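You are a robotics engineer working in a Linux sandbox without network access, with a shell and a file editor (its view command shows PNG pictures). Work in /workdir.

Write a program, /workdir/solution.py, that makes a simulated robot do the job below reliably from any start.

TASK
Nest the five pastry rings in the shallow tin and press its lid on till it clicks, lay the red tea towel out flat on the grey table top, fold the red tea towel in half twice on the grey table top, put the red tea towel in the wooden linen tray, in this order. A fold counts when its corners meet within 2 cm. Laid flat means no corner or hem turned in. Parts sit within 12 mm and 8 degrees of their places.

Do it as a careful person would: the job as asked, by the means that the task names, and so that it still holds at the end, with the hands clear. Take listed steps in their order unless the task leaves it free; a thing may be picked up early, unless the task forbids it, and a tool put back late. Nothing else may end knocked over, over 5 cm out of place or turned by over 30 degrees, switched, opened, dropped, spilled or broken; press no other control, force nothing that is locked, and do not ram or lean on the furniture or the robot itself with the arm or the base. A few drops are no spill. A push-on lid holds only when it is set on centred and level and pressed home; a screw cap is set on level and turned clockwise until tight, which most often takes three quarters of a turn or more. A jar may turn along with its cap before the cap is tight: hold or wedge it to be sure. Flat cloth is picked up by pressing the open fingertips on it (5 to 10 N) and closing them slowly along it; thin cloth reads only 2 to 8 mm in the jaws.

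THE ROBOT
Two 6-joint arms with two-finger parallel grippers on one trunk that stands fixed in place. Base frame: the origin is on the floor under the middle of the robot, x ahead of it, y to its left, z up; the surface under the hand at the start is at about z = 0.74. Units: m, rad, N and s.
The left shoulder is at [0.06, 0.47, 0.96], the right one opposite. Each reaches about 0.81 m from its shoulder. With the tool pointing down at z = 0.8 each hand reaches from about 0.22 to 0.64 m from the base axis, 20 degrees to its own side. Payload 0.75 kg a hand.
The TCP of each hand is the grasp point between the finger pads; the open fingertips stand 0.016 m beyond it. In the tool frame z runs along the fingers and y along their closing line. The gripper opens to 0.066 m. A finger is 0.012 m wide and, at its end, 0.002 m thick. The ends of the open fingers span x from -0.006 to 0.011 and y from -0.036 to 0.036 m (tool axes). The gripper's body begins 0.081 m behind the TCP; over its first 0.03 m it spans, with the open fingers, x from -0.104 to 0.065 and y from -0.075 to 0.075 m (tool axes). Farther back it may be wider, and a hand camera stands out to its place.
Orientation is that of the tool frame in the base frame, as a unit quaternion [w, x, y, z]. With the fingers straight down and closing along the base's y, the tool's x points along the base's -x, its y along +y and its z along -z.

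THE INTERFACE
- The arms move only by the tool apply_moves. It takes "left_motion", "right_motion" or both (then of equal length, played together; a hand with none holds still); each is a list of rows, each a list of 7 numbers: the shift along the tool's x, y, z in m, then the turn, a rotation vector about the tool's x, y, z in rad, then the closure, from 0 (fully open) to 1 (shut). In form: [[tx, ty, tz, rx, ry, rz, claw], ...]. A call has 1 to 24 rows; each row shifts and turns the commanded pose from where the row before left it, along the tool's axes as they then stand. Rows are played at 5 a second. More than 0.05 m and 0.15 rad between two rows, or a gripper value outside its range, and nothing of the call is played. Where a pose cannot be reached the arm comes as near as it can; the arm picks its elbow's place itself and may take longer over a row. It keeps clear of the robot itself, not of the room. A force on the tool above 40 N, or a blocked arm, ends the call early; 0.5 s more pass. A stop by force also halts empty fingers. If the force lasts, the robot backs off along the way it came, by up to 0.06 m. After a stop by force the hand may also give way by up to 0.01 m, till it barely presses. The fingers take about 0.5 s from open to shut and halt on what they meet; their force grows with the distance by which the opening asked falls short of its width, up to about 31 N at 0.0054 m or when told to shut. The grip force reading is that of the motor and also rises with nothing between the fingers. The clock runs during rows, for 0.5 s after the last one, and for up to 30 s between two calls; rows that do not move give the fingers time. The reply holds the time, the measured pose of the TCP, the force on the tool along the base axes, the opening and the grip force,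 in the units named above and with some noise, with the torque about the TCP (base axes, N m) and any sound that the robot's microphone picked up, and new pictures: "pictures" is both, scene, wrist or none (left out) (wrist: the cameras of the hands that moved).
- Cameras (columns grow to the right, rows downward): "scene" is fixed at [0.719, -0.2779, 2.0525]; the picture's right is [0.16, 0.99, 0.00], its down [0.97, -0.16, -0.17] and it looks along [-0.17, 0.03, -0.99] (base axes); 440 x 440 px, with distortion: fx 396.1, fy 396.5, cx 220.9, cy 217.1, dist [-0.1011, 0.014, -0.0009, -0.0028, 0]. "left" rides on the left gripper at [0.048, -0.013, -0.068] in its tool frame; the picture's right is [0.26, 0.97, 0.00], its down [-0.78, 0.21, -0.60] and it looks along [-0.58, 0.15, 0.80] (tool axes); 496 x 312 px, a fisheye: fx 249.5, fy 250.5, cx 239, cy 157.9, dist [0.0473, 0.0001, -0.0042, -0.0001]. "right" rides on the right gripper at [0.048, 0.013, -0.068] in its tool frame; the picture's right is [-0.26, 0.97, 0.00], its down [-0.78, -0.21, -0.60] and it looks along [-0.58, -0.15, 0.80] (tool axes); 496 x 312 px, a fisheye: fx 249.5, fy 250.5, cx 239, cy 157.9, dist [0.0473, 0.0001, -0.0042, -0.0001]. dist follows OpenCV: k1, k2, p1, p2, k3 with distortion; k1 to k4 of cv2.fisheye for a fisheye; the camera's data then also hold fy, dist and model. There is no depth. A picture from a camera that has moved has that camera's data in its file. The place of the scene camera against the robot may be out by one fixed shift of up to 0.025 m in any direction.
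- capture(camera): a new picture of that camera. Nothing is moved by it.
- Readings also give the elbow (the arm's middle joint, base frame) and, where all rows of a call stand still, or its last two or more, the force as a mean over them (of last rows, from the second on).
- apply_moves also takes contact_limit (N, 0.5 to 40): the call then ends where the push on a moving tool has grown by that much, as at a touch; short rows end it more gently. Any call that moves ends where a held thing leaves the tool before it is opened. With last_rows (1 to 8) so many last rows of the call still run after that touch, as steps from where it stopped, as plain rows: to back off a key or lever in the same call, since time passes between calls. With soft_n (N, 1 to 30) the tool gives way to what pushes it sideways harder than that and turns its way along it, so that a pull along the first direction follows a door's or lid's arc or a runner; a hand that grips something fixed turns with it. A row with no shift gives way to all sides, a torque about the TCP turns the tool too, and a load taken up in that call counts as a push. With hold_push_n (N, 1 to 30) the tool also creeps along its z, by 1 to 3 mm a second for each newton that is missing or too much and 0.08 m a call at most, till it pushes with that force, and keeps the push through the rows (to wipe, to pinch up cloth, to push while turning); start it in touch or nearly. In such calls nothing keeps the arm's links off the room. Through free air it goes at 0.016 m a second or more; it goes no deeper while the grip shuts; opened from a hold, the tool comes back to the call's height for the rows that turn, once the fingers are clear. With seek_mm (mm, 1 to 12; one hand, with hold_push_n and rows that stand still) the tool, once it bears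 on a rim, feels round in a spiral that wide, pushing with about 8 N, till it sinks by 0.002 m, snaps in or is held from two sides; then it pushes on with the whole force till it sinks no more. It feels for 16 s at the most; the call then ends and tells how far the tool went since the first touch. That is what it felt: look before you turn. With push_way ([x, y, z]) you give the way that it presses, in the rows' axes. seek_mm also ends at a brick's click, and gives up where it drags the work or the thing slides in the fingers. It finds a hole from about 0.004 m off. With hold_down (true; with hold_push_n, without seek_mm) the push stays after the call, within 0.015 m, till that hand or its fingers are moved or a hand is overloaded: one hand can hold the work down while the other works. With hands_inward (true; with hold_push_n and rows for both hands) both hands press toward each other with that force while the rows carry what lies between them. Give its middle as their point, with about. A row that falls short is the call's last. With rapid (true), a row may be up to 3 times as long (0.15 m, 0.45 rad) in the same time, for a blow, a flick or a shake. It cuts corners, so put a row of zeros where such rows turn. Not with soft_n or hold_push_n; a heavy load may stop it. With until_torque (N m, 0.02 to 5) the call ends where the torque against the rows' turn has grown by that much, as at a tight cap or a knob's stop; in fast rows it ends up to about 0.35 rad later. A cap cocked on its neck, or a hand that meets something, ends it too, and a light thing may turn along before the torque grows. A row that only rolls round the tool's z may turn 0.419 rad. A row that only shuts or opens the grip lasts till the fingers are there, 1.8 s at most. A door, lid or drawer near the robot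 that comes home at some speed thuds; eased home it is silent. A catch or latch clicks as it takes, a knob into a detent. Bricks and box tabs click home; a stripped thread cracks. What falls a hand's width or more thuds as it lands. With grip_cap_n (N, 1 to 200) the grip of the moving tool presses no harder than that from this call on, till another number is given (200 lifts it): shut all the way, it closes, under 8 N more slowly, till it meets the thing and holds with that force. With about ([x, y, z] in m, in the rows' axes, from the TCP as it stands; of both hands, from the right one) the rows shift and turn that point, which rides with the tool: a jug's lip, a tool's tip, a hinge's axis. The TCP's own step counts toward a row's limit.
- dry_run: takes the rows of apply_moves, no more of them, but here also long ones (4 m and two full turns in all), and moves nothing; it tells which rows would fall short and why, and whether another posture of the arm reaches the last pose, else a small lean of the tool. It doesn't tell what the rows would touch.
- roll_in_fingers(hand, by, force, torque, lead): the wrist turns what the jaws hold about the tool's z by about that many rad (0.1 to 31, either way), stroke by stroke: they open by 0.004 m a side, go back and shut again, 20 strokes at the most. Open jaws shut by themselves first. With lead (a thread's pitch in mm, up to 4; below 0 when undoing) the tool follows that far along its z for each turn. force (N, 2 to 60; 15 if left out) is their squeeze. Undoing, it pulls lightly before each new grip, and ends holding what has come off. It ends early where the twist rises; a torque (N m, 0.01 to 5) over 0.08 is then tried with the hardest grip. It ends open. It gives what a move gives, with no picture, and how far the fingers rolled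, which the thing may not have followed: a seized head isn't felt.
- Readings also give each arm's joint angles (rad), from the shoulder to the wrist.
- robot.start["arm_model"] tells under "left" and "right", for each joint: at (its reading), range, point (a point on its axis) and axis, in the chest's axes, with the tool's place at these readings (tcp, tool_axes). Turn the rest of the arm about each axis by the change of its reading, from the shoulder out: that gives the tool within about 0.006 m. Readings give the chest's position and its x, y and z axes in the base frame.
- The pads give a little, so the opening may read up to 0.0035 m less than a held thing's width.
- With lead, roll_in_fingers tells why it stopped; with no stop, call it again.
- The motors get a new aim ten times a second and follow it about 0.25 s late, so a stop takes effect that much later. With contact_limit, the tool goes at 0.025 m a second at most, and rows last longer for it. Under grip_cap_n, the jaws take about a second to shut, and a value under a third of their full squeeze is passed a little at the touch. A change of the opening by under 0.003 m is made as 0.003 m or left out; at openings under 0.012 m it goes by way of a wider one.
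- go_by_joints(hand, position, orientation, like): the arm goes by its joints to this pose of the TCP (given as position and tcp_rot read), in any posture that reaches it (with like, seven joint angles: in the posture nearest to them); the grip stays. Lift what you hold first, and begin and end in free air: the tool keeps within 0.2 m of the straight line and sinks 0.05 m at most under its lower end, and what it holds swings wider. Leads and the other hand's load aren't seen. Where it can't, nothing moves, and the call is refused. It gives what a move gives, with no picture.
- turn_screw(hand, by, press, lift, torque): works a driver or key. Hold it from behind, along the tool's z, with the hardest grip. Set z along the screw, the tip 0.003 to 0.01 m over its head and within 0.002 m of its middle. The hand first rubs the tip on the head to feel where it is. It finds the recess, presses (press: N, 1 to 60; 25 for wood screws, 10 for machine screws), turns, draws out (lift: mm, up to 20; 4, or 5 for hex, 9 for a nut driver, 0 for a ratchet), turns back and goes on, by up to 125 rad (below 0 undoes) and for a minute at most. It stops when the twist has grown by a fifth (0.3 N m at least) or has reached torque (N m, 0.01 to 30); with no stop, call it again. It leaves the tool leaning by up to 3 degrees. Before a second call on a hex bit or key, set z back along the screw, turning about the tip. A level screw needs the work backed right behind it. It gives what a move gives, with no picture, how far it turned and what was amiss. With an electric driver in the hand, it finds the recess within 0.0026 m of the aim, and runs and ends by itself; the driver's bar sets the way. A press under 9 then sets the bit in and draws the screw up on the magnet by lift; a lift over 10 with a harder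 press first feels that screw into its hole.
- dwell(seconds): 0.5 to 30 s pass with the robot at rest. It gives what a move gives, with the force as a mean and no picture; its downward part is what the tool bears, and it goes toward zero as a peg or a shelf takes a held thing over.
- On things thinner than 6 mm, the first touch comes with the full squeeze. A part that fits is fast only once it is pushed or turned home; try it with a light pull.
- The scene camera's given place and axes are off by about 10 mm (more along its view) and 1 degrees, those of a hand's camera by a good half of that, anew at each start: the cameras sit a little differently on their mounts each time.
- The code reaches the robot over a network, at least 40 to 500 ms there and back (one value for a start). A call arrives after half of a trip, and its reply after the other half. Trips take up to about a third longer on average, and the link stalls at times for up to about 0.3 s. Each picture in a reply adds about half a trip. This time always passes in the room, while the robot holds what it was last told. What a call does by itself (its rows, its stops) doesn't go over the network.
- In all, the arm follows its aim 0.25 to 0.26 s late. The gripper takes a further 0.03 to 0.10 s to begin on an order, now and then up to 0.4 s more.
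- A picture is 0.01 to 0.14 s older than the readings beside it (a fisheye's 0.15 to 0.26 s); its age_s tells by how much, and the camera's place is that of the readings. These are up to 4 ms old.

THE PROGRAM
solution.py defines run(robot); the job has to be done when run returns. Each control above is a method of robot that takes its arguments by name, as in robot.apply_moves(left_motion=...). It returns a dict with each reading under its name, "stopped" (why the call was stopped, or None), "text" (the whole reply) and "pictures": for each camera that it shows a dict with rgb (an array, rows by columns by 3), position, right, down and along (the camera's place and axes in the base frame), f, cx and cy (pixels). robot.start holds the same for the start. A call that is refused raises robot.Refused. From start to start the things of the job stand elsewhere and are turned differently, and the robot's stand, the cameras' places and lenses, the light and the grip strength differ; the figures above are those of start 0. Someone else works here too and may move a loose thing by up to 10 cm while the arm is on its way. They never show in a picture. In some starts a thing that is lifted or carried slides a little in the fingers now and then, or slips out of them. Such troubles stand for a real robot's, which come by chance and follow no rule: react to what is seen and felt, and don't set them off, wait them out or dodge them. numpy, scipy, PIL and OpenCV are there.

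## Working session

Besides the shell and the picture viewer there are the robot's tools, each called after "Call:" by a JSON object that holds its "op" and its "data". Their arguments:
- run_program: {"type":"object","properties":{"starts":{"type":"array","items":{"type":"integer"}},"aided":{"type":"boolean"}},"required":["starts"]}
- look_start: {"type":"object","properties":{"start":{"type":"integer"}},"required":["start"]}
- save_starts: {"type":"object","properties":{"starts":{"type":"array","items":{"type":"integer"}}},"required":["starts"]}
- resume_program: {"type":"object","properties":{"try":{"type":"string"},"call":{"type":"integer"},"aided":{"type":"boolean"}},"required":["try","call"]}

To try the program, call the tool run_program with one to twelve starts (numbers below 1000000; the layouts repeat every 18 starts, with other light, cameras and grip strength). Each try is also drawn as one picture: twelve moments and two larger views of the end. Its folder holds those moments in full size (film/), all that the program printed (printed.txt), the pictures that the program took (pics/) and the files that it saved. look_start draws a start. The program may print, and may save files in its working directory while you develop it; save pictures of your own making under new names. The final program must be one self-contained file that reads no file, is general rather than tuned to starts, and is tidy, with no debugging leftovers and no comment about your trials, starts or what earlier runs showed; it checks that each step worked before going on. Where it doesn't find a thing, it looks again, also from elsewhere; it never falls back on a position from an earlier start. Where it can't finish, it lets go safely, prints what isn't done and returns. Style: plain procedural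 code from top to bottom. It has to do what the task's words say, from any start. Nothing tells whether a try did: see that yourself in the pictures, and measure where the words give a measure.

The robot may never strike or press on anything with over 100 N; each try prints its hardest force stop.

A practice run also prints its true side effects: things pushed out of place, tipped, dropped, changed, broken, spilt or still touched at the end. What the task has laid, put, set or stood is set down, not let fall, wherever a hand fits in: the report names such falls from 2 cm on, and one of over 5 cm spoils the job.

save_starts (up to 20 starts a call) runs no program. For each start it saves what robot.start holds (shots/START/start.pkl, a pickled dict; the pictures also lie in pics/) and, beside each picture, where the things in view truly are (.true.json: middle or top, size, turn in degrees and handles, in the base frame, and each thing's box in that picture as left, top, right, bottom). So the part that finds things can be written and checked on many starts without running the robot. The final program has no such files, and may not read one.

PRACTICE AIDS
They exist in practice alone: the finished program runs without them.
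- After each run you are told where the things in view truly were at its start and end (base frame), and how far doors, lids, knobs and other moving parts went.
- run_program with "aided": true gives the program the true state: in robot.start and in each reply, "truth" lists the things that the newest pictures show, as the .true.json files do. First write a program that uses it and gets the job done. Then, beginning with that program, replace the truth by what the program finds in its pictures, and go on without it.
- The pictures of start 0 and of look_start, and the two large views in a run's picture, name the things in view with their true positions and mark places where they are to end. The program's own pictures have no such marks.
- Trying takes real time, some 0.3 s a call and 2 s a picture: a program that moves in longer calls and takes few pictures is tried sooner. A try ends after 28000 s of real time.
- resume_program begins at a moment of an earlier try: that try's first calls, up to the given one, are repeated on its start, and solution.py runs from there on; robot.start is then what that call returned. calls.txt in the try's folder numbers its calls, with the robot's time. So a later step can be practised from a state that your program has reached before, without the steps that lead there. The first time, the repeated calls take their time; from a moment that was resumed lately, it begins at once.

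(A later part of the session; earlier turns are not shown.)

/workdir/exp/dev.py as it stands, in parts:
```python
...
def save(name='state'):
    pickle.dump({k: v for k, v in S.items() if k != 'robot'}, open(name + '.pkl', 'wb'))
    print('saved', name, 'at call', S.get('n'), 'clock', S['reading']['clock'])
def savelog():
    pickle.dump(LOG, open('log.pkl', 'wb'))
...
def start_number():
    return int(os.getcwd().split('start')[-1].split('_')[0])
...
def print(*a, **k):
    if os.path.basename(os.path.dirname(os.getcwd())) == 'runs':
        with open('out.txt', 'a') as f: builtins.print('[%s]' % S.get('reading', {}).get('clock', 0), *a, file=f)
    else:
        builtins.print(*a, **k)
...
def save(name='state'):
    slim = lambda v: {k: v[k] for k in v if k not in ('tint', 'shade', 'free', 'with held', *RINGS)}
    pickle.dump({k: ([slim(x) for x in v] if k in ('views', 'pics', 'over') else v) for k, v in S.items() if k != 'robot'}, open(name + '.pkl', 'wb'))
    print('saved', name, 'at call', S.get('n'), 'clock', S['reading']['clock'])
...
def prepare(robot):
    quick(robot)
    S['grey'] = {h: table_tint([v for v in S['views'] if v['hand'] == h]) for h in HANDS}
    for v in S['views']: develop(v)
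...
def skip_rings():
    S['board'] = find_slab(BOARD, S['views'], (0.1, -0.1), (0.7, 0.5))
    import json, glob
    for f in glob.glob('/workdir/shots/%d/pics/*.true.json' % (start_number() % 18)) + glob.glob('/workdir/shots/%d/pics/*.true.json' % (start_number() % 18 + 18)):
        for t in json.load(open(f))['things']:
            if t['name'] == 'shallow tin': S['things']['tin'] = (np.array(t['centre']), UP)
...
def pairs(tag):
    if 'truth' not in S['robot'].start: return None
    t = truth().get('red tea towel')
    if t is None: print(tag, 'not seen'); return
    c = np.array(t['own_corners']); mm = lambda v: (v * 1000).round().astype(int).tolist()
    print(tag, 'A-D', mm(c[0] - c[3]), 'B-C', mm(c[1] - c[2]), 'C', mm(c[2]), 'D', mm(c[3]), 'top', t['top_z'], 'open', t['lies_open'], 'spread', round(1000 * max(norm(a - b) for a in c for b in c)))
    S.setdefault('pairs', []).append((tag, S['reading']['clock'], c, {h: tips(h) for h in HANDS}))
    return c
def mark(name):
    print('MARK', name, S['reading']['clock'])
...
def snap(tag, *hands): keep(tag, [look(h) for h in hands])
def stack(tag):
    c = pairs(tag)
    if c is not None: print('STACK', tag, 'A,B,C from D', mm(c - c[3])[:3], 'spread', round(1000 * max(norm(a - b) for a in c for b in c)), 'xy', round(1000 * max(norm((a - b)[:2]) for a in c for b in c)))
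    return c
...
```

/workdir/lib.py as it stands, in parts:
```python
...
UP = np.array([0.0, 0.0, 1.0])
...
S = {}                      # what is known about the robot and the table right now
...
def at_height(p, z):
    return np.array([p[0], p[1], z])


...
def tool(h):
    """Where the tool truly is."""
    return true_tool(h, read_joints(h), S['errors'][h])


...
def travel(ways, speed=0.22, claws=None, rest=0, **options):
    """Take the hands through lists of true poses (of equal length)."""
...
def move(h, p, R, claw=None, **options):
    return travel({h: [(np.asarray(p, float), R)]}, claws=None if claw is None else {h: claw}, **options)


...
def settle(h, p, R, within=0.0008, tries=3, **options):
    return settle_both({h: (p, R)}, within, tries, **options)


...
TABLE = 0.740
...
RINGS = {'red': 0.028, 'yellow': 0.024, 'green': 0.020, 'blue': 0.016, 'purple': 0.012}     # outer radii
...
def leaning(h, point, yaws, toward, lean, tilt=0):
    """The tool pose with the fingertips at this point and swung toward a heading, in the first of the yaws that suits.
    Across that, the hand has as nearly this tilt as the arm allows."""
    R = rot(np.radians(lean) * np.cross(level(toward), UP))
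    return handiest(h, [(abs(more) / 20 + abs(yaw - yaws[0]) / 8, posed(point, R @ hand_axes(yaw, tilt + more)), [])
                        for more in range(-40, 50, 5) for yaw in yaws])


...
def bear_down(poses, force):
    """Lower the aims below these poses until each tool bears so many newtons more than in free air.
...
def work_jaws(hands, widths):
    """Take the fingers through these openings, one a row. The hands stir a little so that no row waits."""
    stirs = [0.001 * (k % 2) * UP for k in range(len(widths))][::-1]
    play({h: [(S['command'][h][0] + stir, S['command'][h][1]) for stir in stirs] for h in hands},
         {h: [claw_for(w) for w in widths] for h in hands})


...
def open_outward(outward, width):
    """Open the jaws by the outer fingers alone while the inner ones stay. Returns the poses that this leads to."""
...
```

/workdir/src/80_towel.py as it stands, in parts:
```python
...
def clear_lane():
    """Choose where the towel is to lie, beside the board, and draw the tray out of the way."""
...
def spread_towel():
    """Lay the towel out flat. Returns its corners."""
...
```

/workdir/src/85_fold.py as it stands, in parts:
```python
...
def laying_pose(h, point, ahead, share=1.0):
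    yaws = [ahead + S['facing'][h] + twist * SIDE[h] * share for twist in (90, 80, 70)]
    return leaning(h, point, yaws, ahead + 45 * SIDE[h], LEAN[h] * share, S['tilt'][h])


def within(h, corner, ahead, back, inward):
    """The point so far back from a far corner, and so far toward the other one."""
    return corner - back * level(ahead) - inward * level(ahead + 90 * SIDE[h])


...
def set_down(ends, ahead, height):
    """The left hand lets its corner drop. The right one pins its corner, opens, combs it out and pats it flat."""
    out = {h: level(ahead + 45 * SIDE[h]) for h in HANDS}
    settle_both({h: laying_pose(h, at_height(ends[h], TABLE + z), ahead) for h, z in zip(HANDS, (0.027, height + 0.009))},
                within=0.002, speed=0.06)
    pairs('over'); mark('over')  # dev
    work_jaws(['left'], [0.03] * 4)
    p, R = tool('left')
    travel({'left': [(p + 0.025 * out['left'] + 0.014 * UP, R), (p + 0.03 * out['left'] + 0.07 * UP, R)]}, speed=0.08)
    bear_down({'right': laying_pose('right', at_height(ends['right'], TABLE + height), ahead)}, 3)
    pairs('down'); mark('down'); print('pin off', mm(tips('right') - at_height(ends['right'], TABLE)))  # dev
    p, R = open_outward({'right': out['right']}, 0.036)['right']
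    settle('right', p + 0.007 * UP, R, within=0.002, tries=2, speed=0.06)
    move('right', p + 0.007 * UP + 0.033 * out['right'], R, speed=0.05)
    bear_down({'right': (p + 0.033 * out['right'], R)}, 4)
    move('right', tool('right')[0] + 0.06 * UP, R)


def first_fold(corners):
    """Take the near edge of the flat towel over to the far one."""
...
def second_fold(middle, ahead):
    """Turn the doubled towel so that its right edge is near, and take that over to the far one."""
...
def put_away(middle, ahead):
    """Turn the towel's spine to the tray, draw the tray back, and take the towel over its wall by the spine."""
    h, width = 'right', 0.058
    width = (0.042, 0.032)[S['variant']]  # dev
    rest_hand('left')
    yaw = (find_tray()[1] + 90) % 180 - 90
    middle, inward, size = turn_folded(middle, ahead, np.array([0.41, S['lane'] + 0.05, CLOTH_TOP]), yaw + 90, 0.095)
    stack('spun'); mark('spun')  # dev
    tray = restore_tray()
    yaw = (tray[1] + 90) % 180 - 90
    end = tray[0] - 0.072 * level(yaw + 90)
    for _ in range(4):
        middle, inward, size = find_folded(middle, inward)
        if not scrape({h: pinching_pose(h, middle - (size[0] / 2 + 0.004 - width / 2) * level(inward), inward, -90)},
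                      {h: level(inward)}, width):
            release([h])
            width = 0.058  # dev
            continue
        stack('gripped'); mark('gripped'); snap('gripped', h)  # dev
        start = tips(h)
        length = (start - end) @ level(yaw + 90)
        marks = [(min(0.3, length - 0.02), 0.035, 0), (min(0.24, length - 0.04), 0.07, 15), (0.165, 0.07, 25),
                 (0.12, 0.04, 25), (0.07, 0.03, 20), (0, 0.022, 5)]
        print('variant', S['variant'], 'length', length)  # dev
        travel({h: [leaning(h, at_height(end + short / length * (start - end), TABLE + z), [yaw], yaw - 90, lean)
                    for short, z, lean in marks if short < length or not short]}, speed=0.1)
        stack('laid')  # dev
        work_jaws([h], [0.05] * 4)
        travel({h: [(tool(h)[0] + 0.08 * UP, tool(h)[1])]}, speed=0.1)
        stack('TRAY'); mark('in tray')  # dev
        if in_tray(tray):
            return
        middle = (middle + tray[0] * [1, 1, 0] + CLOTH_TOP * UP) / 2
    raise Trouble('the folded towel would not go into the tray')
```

```bash
cd /workdir && diff <(sed -n '/^def take_over/,/^def restore_tray\|^def put_away/p' runs/125_start38/solution.py) <(sed -n '/^def take_over/,/^def restore_tray/p' src/85_fold.py) | cut -c1-200; cat src/20_motion.py
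```

```text
63c63
<     tails = {'left': (0.051, 0.023), 'right': (0.039, 0.040)}
---
>     tails = {'left': (0.049, 0.0255), 'right': (0.045, 0.039)}
128c128
<     shift = within('right', corner, ahead, 0.028, 0.033) - starts['right']
---
>     shift = within('right', corner, ahead, 0.027, 0.029) - starts['right']
137c137
< def restore_tray(drawn):
---
> def restore_tray():


# ---------------------------------------------------------------- moving

def call(control, **arguments):
    reply = getattr(S['robot'], control)(**arguments)
    S['reading'] = {**S['reading'], **reply}
    S['heard'] += str(reply.get('heard') or '')
    return reply


def play(paths, claws=None, pictures=None, **options):
    """Send the hands through lists of commanded poses, one pose a row. Returns the last reply."""
    count = len(next(iter(paths.values())))
    for first in range(0, count, 24):
        motions = {}
        for h, poses in paths.items():
            rows = []
            for k in range(first, min(first + 24, count)):
                (p0, R0), (p, R) = S['command'][h], poses[k]
                if claws and h in claws:
                    S['claw'][h] = float(np.clip(claws[h][k], 0, 1))
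                rows.append([float(v) for v in (*(R0.T @ (p - p0)), *rotvec(R0.T @ R), S['claw'][h])])
                S['command'][h] = (p, R)
            motions[h + '_motion'] = rows
        if pictures and first + 24 >= count:
            options['pictures'] = pictures
        reply = call('apply_moves', **motions, **options)
        if reply['stopped'] or 'out of reach' in reply['text']:
            print('a move fell short:', reply['stopped'] or [reply[k] for k in reply if 'out of reach' in k])  # dev
            for h in paths:
                S['command'][h] = read_pose(h)
                S['adrift'].add(h)
            break
    return reply


def between(a, b, t):
    return a[0] + t * (b[0] - a[0]), a[1] @ rot(t * rotvec(a[1].T @ b[1]))


def eased(courses, speed, spin=0.6):
    """Rows along routes of commanded poses, with a soft start and end so that the arm does not overshoot."""
    cost = np.max([[max(norm(b[0] - a[0]) / speed, norm(rotvec(a[1].T @ b[1])) / spin,
                        abs(inverse(h, *b)[2] - inverse(h, *a)[2]) / spin, 1e-6)
                    for a, b in zip(route, route[1:])] for h, route in courses.items()], axis=0)
    marks = np.r_[0, np.cumsum(cost)] / 0.2
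    for count in range(1, 400):
        k = np.arange(count)
        pace = np.minimum(1.0, np.minimum((k + 1) / 2.5, ((count - k) / 4.0) ** 1.5))
        if pace.sum() >= marks[-1]:
            break
    places = np.interp(np.cumsum(pace) / pace.sum() * marks[-1], marks, np.arange(len(marks)))
    index = np.minimum(places.astype(int), len(cost) - 1)
    return {h: [between(route[i], route[i + 1], t - i) for i, t in zip(index, places)] for h, route in courses.items()}


def friction_lead(h, q, ways):
    """How far the command must lie beyond q for the joints to get there, moving these ways (-1 to 1)."""
    load = 1.0 + 2.6 * np.sin(q[1]) + 1.0 * np.sin(q[1] + q[2])
    rising = np.array([-0.006, -0.008 * load, -0.008, -0.006, -0.007, -0.006])
    sinking = np.array([0.006, 0.007, 0.012, 0.006, 0.007, 0.006])
    share = (np.clip(ways, -1, 1) + 1) / 2
    learned = S['lead'][h]
    return (1 - share) * (rising + learned[0]) + share * (sinking + learned[1])


def travel(ways, speed=0.22, claws=None, rest=0, **options):
    """Take the hands through lists of true poses (of equal length)."""
    courses, ends = {}, {}
    for h, poses in ways.items():
        before, last = read_joints(h), tool(h)
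        courses[h] = [S['command'][h]]
        for pose in poses:
            q = joints_for(h, *pose)
            share = min(1.0, 0.03 / max(norm(pose[0] - last[0]), 0.2 * norm(rotvec(last[1].T @ pose[1])), 1e-6))
            near = before if share == 1.0 else joints_for(h, *between(pose, last, share))
            way = np.clip((q - near) / 0.0012, -1, 1)
            courses[h].append(forward(h, q + friction_lead(h, q, way)))
            before, last = q, pose
        ends[h] = (q, way)
    paths = {h: path + path[-1:] * rest for h, path in eased(courses, speed).items()}
    count = len(next(iter(paths.values())))
    reply = play(paths, {h: [c] * count for h, c in (claws or {}).items()}, **options)
    S['last aim'] = ends
    return reply


def move(h, p, R, claw=None, **options):
    return travel({h: [(np.asarray(p, float), R)]}, claws=None if claw is None else {h: claw}, **options)


def learn_friction(h):
    """Take what the last move through free air left over into the lead of later ones."""
    q, way = S['last aim'][h]
    miss = np.clip(q - read_joints(h), -0.012, 0.012) * (np.abs(way) > 0.9)
    S['lead'][h] += np.array([np.where(way < 0, 0.7, 0.3), np.where(way > 0, 0.7, 0.3)]) * miss
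    S['lead'][h] = np.clip(S['lead'][h], -0.025, 0.025)


def settle_both(poses, within=0.0015, tries=2, **options):
    """Move one or both hands through free air, then take up what the joints' friction has left over."""
    for _ in range(tries):
        reply = travel({h: [pose] for h, pose in poses.items()}, **{'speed': 0.1, **options})
        for h in poses:
            learn_friction(h)
        if all(norm(tool(h)[0] - p) < within for h, (p, R) in poses.items()):
            break
    return reply


def settle(h, p, R, within=0.0008, tries=3, **options):
    return settle_both({h: (p, R)}, within, tries, **options)


def resync(h):
    """Bring the robot's aim and ours together again after a move that fell short."""
    p, R = read_pose(h)
    x, y, z, w = Rotation.from_matrix(R).as_quat()
    try:
        call('go_by_joints', hand=h, position=p.tolist(), orientation=[w, x, y, z])
    except S['robot'].Refused:
        pass
    S['command'][h] = (p, R)
    S['adrift'].discard(h)


def raised(pose, height):
    return at_height(pose[0], max(pose[0][2], height)), pose[1]


def routes(starts, goals):
    """Poses from start to goal for each hand, straight in the joints so that none passes its end, and without a dip."""
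    ends = {h: (joints_for(h, *starts[h]), joints_for(h, *goals[h])) for h in goals}
    steps = np.linspace(0, 1, int(max(np.abs(b - a).max() for a, b in ends.values()) / 0.15) + 2)[1:]
    return {h: [raised(true_tool(h, a + t * (b - a), S['errors'][h]), min(starts[h][0][2], goals[h][0][2])) for t in steps]
            for h, (a, b) in ends.items()}


def fly_both(goals, height, claw=None, **options):
    """One or both hands go up to a safe height, across, and down to their goals."""
    for h in S['adrift'] & set(goals):
        resync(h)
    starts = {h: raised(tool(h), height) for h in goals}
    across = routes(starts, {h: raised(goal, height) for h, goal in goals.items()})
    up = int(any(starts[h][0][2] > tool(h)[0][2] + 0.003 for h in goals))
    down = int(any(p[2] < height for p, _ in goals.values()))
    return travel({h: [starts[h]] * up + across[h] + [goals[h]] * down for h in goals},
                  claws=None if claw is None else {h: claw for h in goals}, **options)


def fly(h, goal, height, claw=None, **options):
    return fly_both({h: goal}, height, claw, **options)


def handiest(h, choices, hindrance=None):
    """Of choices (cost, pose, more places to be reached with its axes), the pose that suits the arm best."""
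    best = (np.inf, None)
    for cost, (p, R), places in sorted(choices, key=lambda choice: choice[0]):
        if cost >= best[0]:
            break
        room = min(slack(h, place, R) for place in (p, *places))
        cost += 15 * max(0.0, 0.14 - room) + 50 * max(0.0, 0.04 - room)
        if cost < best[0] and room > 0:
            best = min(best, (cost + (hindrance(p, R) if hindrance else 0), (p, R)), key=lambda choice: choice[0])
    if best[1] is None:
        raise Trouble('a place is out of reach')
    return best[1]


def claw_for(width):
    return 1 - min(width, JAW) / JAW


def jaws(widths, rows=3, **options):
    """Open or shut the fingers gradually while the hands stay."""
    claws = {h: list(np.linspace(S['claw'][h], claw_for(w), rows + 1)[1:]) + [claw_for(w)] for h, w in widths.items()}
    return play({h: [S['command'][h]] * (rows + 1) for h in widths}, claws, **options)


def begin(robot):
    S.update(robot=robot, reading=dict(robot.start), adrift=set(), heard='', held=None, things={}, drawn=0.0)
    S['command'] = {h: read_pose(h) for h in HANDS}
    S['claw'] = {h: claw_for(gap(h)) for h in HANDS}
    S['errors'] = {h: np.zeros(24) for h in HANDS}
    S['lead'] = {h: np.zeros((2, 6)) for h in HANDS}
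```

```bash
cd /workdir && cp -r src src_ctx21 && for s in 63 66 68; do cp runs/127_start$s/cal.pkl cal/$s.pkl; done
python3 - <<'EOF'
import re
p='/workdir/src/85_fold.py'; s=open(p).read()
s=s.replace("""    pairs('over'); mark('over')  # dev
    work_jaws(['left'], [0.03] * 4)
    p, R = tool('left')
    travel({'left': [(p + 0.025 * out['left'] + 0.014 * UP, R), (p + 0.03 * out['left'] + 0.07 * UP, R)]}, speed=0.08)
    bear_down({'right': laying_pose('right', at_height(ends['right'], TABLE + height), ahead)}, 3)
""","""    pairs('over'); mark('over')  # dev
    if S['variant']: bear_down({'right': laying_pose('right', at_height(ends['right'], TABLE + height), ahead)}, 3); pairs('pinned')  # dev
    work_jaws(['left'], [0.03] * 4)
    pairs('left open')  # dev
    p, R = tool('left')
    travel({'left': [(p + 0.025 * out['left'] + 0.014 * UP, R), (p + 0.03 * out['left'] + 0.07 * UP, R)]}, speed=0.08)
    pairs('left gone')  # dev
    if not S['variant']: bear_down({'right': laying_pose('right', at_height(ends['right'], TABLE + height), ahead)}, 3)
""")
s=s.replace("""    p, R = open_outward({'right': out['right']}, 0.036)['right']
    settle('right', p + 0.007 * UP, R, within=0.002, tries=2, speed=0.06)
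    move('right', p + 0.007 * UP + 0.033 * out['right'], R, speed=0.05)
""","""    p, R = open_outward({'right': out['right']}, 0.036)['right']
    pairs('opened')  # dev
    settle('right', p + 0.007 * UP, R, within=0.002, tries=2, speed=0.06)
    pairs('eased')  # dev
    move('right', p + 0.007 * UP + 0.033 * out['right'], R, speed=0.05)
    pairs('combed')  # dev
""")
s=s.replace("tails = {'left': (0.049, 0.0255), 'right': (0.045, 0.039)}","tails = {'left': (0.047, 0.0235), 'right': (0.046, 0.044)}")
s=s.replace("within('right', corner, ahead, 0.027, 0.029)","within('right', corner, ahead, 0.0225, 0.027)")
s=s.replace("""    h, width = 'right', 0.058
    width = (0.042, 0.032)[S['variant']]  # dev
""","""    h, width, spare = 'right', 0.058, 0.004
    width, spare = ((0.058, 0.004), (0.046, 0.008))[start_number() // 2 % 2]  # dev
""")
s=s.replace("size[0] / 2 + 0.004 - width / 2","size[0] / 2 + spare - width / 2")
s=s.replace("""        travel({h: [leaning(h, at_height(end + short / length * (start - end), TABLE + z), [yaw], yaw - 90, lean)
                    for short, z, lean in marks if short < length or not short]}, speed=0.1)
""","""        for short, z, lean in marks:
            if short < length or not short:
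                travel({h: [leaning(h, at_height(end + short / length * (start - end), TABLE + z), [yaw], yaw - 90, lean)]}, speed=0.1)
                stack('drag'); snap('drag %d' % (short * 1000), h)  # dev
""")
open(p,'w').write(s)
EOF
cat >> exp/dev.py <<'EOF'
def keep(tag, views):
    for v in views: S.setdefault('pics', []).append(dict({k: v[k] for k in v if k not in ('tint', 'shade', 'free', 'with held', *RINGS)}, clock=S['reading']['clock'], tag=tag))
EOF
cat > exp/e76.py <<'EOF'
def run(robot):
    prepare(robot); S['limit'] = 560; S['variant'] = start_number() % 2; S['pics'] = []
    try:
        skip_rings(); S['views'] = []; clear_lane()
        corners = spread_towel(); mark('flat')
        put_away(*second_fold(*first_fold(corners)))
        print('DONE')
    except Exception:
        print('Error', traceback.format_exc()[-500:])
    save(); savelog()
EOF
cat src/80_towel.py; grep -n "S\['views'\]" src/*.py
```

```text
# ---------------------------------------------------------------- spreading the towel

HALF_GRIP = 0.146           # half the distance of the hands that hold a short edge by its corners


def table_views(places, distance=0.33):
    return [look_from({'right': overhead_pose('right', at_height(place, TABLE), distance, yaw)})['right']
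            for *place, yaw in places]


def find_tray():
    for shift in (0.0, 0.06):
        views = table_views([(0.42, -0.58, 0), (0.52 - shift, -0.42 - shift, 10), (0.33 + shift, -0.36 - shift, 10)])
        tray = find_slab(TRAY, views, (0.1, -0.9), (0.8, -0.05))
        if tray:
            print('tray', tray[:2])  # dev
            return tray
    raise Trouble('the linen tray was not found')


def draw_tray(tray, distance):
    """Draw the tray so far to the left (or, below 0, to the right) with the fingertips inside its leading wall."""
    middle, yaw, _ = tray
    way = level(yaw + 90) * np.sign(level(yaw + 90)[1] * distance)
    start = at_height(middle + (TRAY[1] / 2 - 0.025) * way, TABLE + 0.017)
    end = start + 0.017 * way + [0, distance, 0]
    first, last = (reaching('right', point, 0) for point in (start, end))
    fly('right', first, 0.84, claw=1)
    travel({'right': [reaching('right', start + 0.017 * way, 0), last]}, speed=0.06)
    travel({'right': [(last[0] - 0.008 * way, last[1]), (last[0] - 0.008 * way + 0.07 * UP, last[1])]}, speed=0.1)


def clear_lane():
    """Choose where the towel is to lie, beside the board, and draw the tray out of the way."""
    rest_hand('left')
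    left = min(*slab_corners(S['board'])[:, 1], S['things']['tin'][0][1] - 0.036, 0.11)
    S['lane'] = left - 0.03 - TOWEL[1] / 2
    home = tray = find_tray()
    for _ in range(3):
        overlap = slab_corners(tray)[:, 1].max() - (S['lane'] - TOWEL[1] / 2 - 0.045)
        if overlap < 0:
            return
        draw_tray(tray, -overlap - 0.014)
        tray = find_tray()
        S['drawn'] = home[0][1] - tray[0][1]
    raise Trouble('the tray would not move aside')


def survey_lane():
    y = S['lane']
    views = table_views([(0.32, y + 0.08, 10), (0.62, y + 0.1, 30), (0.64, y - 0.1, 10), (0.36, y - 0.08, 0)], 0.3)
    S['charted'] = views  # dev
    return views, chart(views, (0.16, y - 0.3), (0.84, y + 0.26), step=0.002)


def draw_out_corners(corners):
    """Draw the two near corners of the crumpled towel apart so that they lie flat."""
    for h in ('right', 'left'):
        tip, inward, _ = see_corners({h: (corners[h], -45 * SIDE[h], 0)})[h]
        corners[h] = np.array([0.248, S['lane'] + 0.16 * SIDE[h], CLOTH_TOP])
        slide({h: (tip + 0.022 * level(inward), corners[h] + 0.022 * level(inward))})
        if h == 'right':
            move(h, *overhead_pose(h, corners[h], 0.19, 0))


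def swing_out(near):
    """Swing the hanging towel away from the robot, and draw it back until it lies flat with its near edge here."""
    y, far, room = S['lane'], near + 0.40, 0.5
    while slack('left', *reaching('left', np.array([far, y + HALF_GRIP, TABLE + 0.535]), 45, room)) < 0.14:
        far -= 0.005
    carry([(0.32, y, TABLE + 0.15, 0)], HALF_GRIP)
    carry([(far - 0.28, y, TABLE + 0.555, 0)], HALF_GRIP, room, rest=12)
    stroke = [(0.19, 0.555), (0.095, 0.55), (0.008, 0.54), (0.0, 0.535), (0.0, 0.495), (0.015, 0.41), (0.055, 0.34), (0.11, 0.28)]
    sweep([(far - back, y, TABLE + z, 0) for back, z in stroke], HALF_GRIP, room)
    carry([(near + 0.135, y, TABLE + 0.13, 0), (near + 0.05, y, TABLE + 0.05, 0), (near + 0.036, y, TABLE + 0.03, 0),
           (near + 0.046, y, TABLE + 0.02, 0)], HALF_GRIP, speed=0.12)


def lay_near_corners(near):
    """Let go of the held corners and press them out flat. The right one is soft and tends to stand on its tip,
    so the inner finger first pins the cloth beside it and draws that in."""
    width = 0.036

    def pose(h, out, lean=0, opening=width):
        outward, angle = level(135 * SIDE[h]), np.radians(lean)
        pin = np.array([near + 0.046, S['lane'] + SIDE[h] * HALF_GRIP, TABLE + 0.002]) + out * outward
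        return leaning(h, pin + opening / 2 * (np.cos(angle) * outward + np.sin(angle) * UP), [45 * SIDE[h]], 135 * SIDE[h], lean)

    pinning = pose('right', 0, 20, 0)
    press = bear_down({'right': pinning}, 4)['right'] - pinning[0]
    open_outward({h: level(135 * SIDE[h]) for h in HANDS}, width)
    travel({'right': [(p + press, R) for p, R in (pose('right', -0.022, 20), pose('right', -0.022))]}, speed=0.06)
    starts = {'left': pose('left', -0.004), 'right': pose('right', -0.022)}
    aims = bear_down(starts, 4)
    travel({h: [(aims[h] + (pose(h, 0.006)[0] - p), pose(h, 0.006)[1])] for h, (p, R) in starts.items()}, speed=0.06)
    travel({h: [(tool(h)[0] + 0.06 * UP, tool(h)[1])] for h in HANDS}, speed=0.1)


def measure_flat(plan):
    """The four corners of the towel, from the near left one round, and whether it lies flat between them."""
    outline = towel_outline(plan)
    found = [find_corner(plan, outermost(outline, way + 180), way, 0.03) for way in (-45, 45, 135, -135)]
    corners = np.array([tip for tip, _, _ in found])
    sides = norm(corners - np.roll(corners, -1, axis=0))
    tucked = [blunt(outline, way, plan['step']) for way in (-45, 45, 135, -135)]
    area = len(outline) * plan['step'] ** 2 / TOWEL.prod()
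    print('flat?', corners[:, :2].round(3).tolist(), 'sides', sides.round(3), 'tucked', tucked, 'area %.2f' % area, 'scores', np.round([f[2] for f in found], 2))  # dev
    return corners, bool(np.all(sides > TOWEL[[1, 0, 1, 0]] - 0.025) and not any(tucked) and area > 0.94)


def spread_towel():
    """Lay the towel out flat. Returns its corners."""
    S['tag'] = 'flatten'  # dev
    views, plan = survey_lane()
    near = np.clip(find_back(views) - TOWEL[0] - 0.035, 0.215, 0.25)
    for _ in range(6):
        outline = towel_outline(plan)
        corners = {h: outermost(outline, 135 * SIDE[h]) for h in HANDS}
        if norm(corners['left'] - corners['right']) < 0.28:
            draw_out_corners(corners)
        grip_corners({h: (corners[h], -45 * SIDE[h], 0) for h in HANDS}, {'left': 45, 'right': -45})
        try:
            swing_out(near)
            lay_near_corners(near)
        except Slip:
            put_cloth_down()
        rest_hand('left')
        _, plan = survey_lane()
        towel_truth('flat near %.3f' % near)  # dev
        corners, flat = measure_flat(plan)
        if flat:
            return corners
    raise Trouble('the towel would not lie flat')
src/90_run.py:8:    S['views'] = views  # dev
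```

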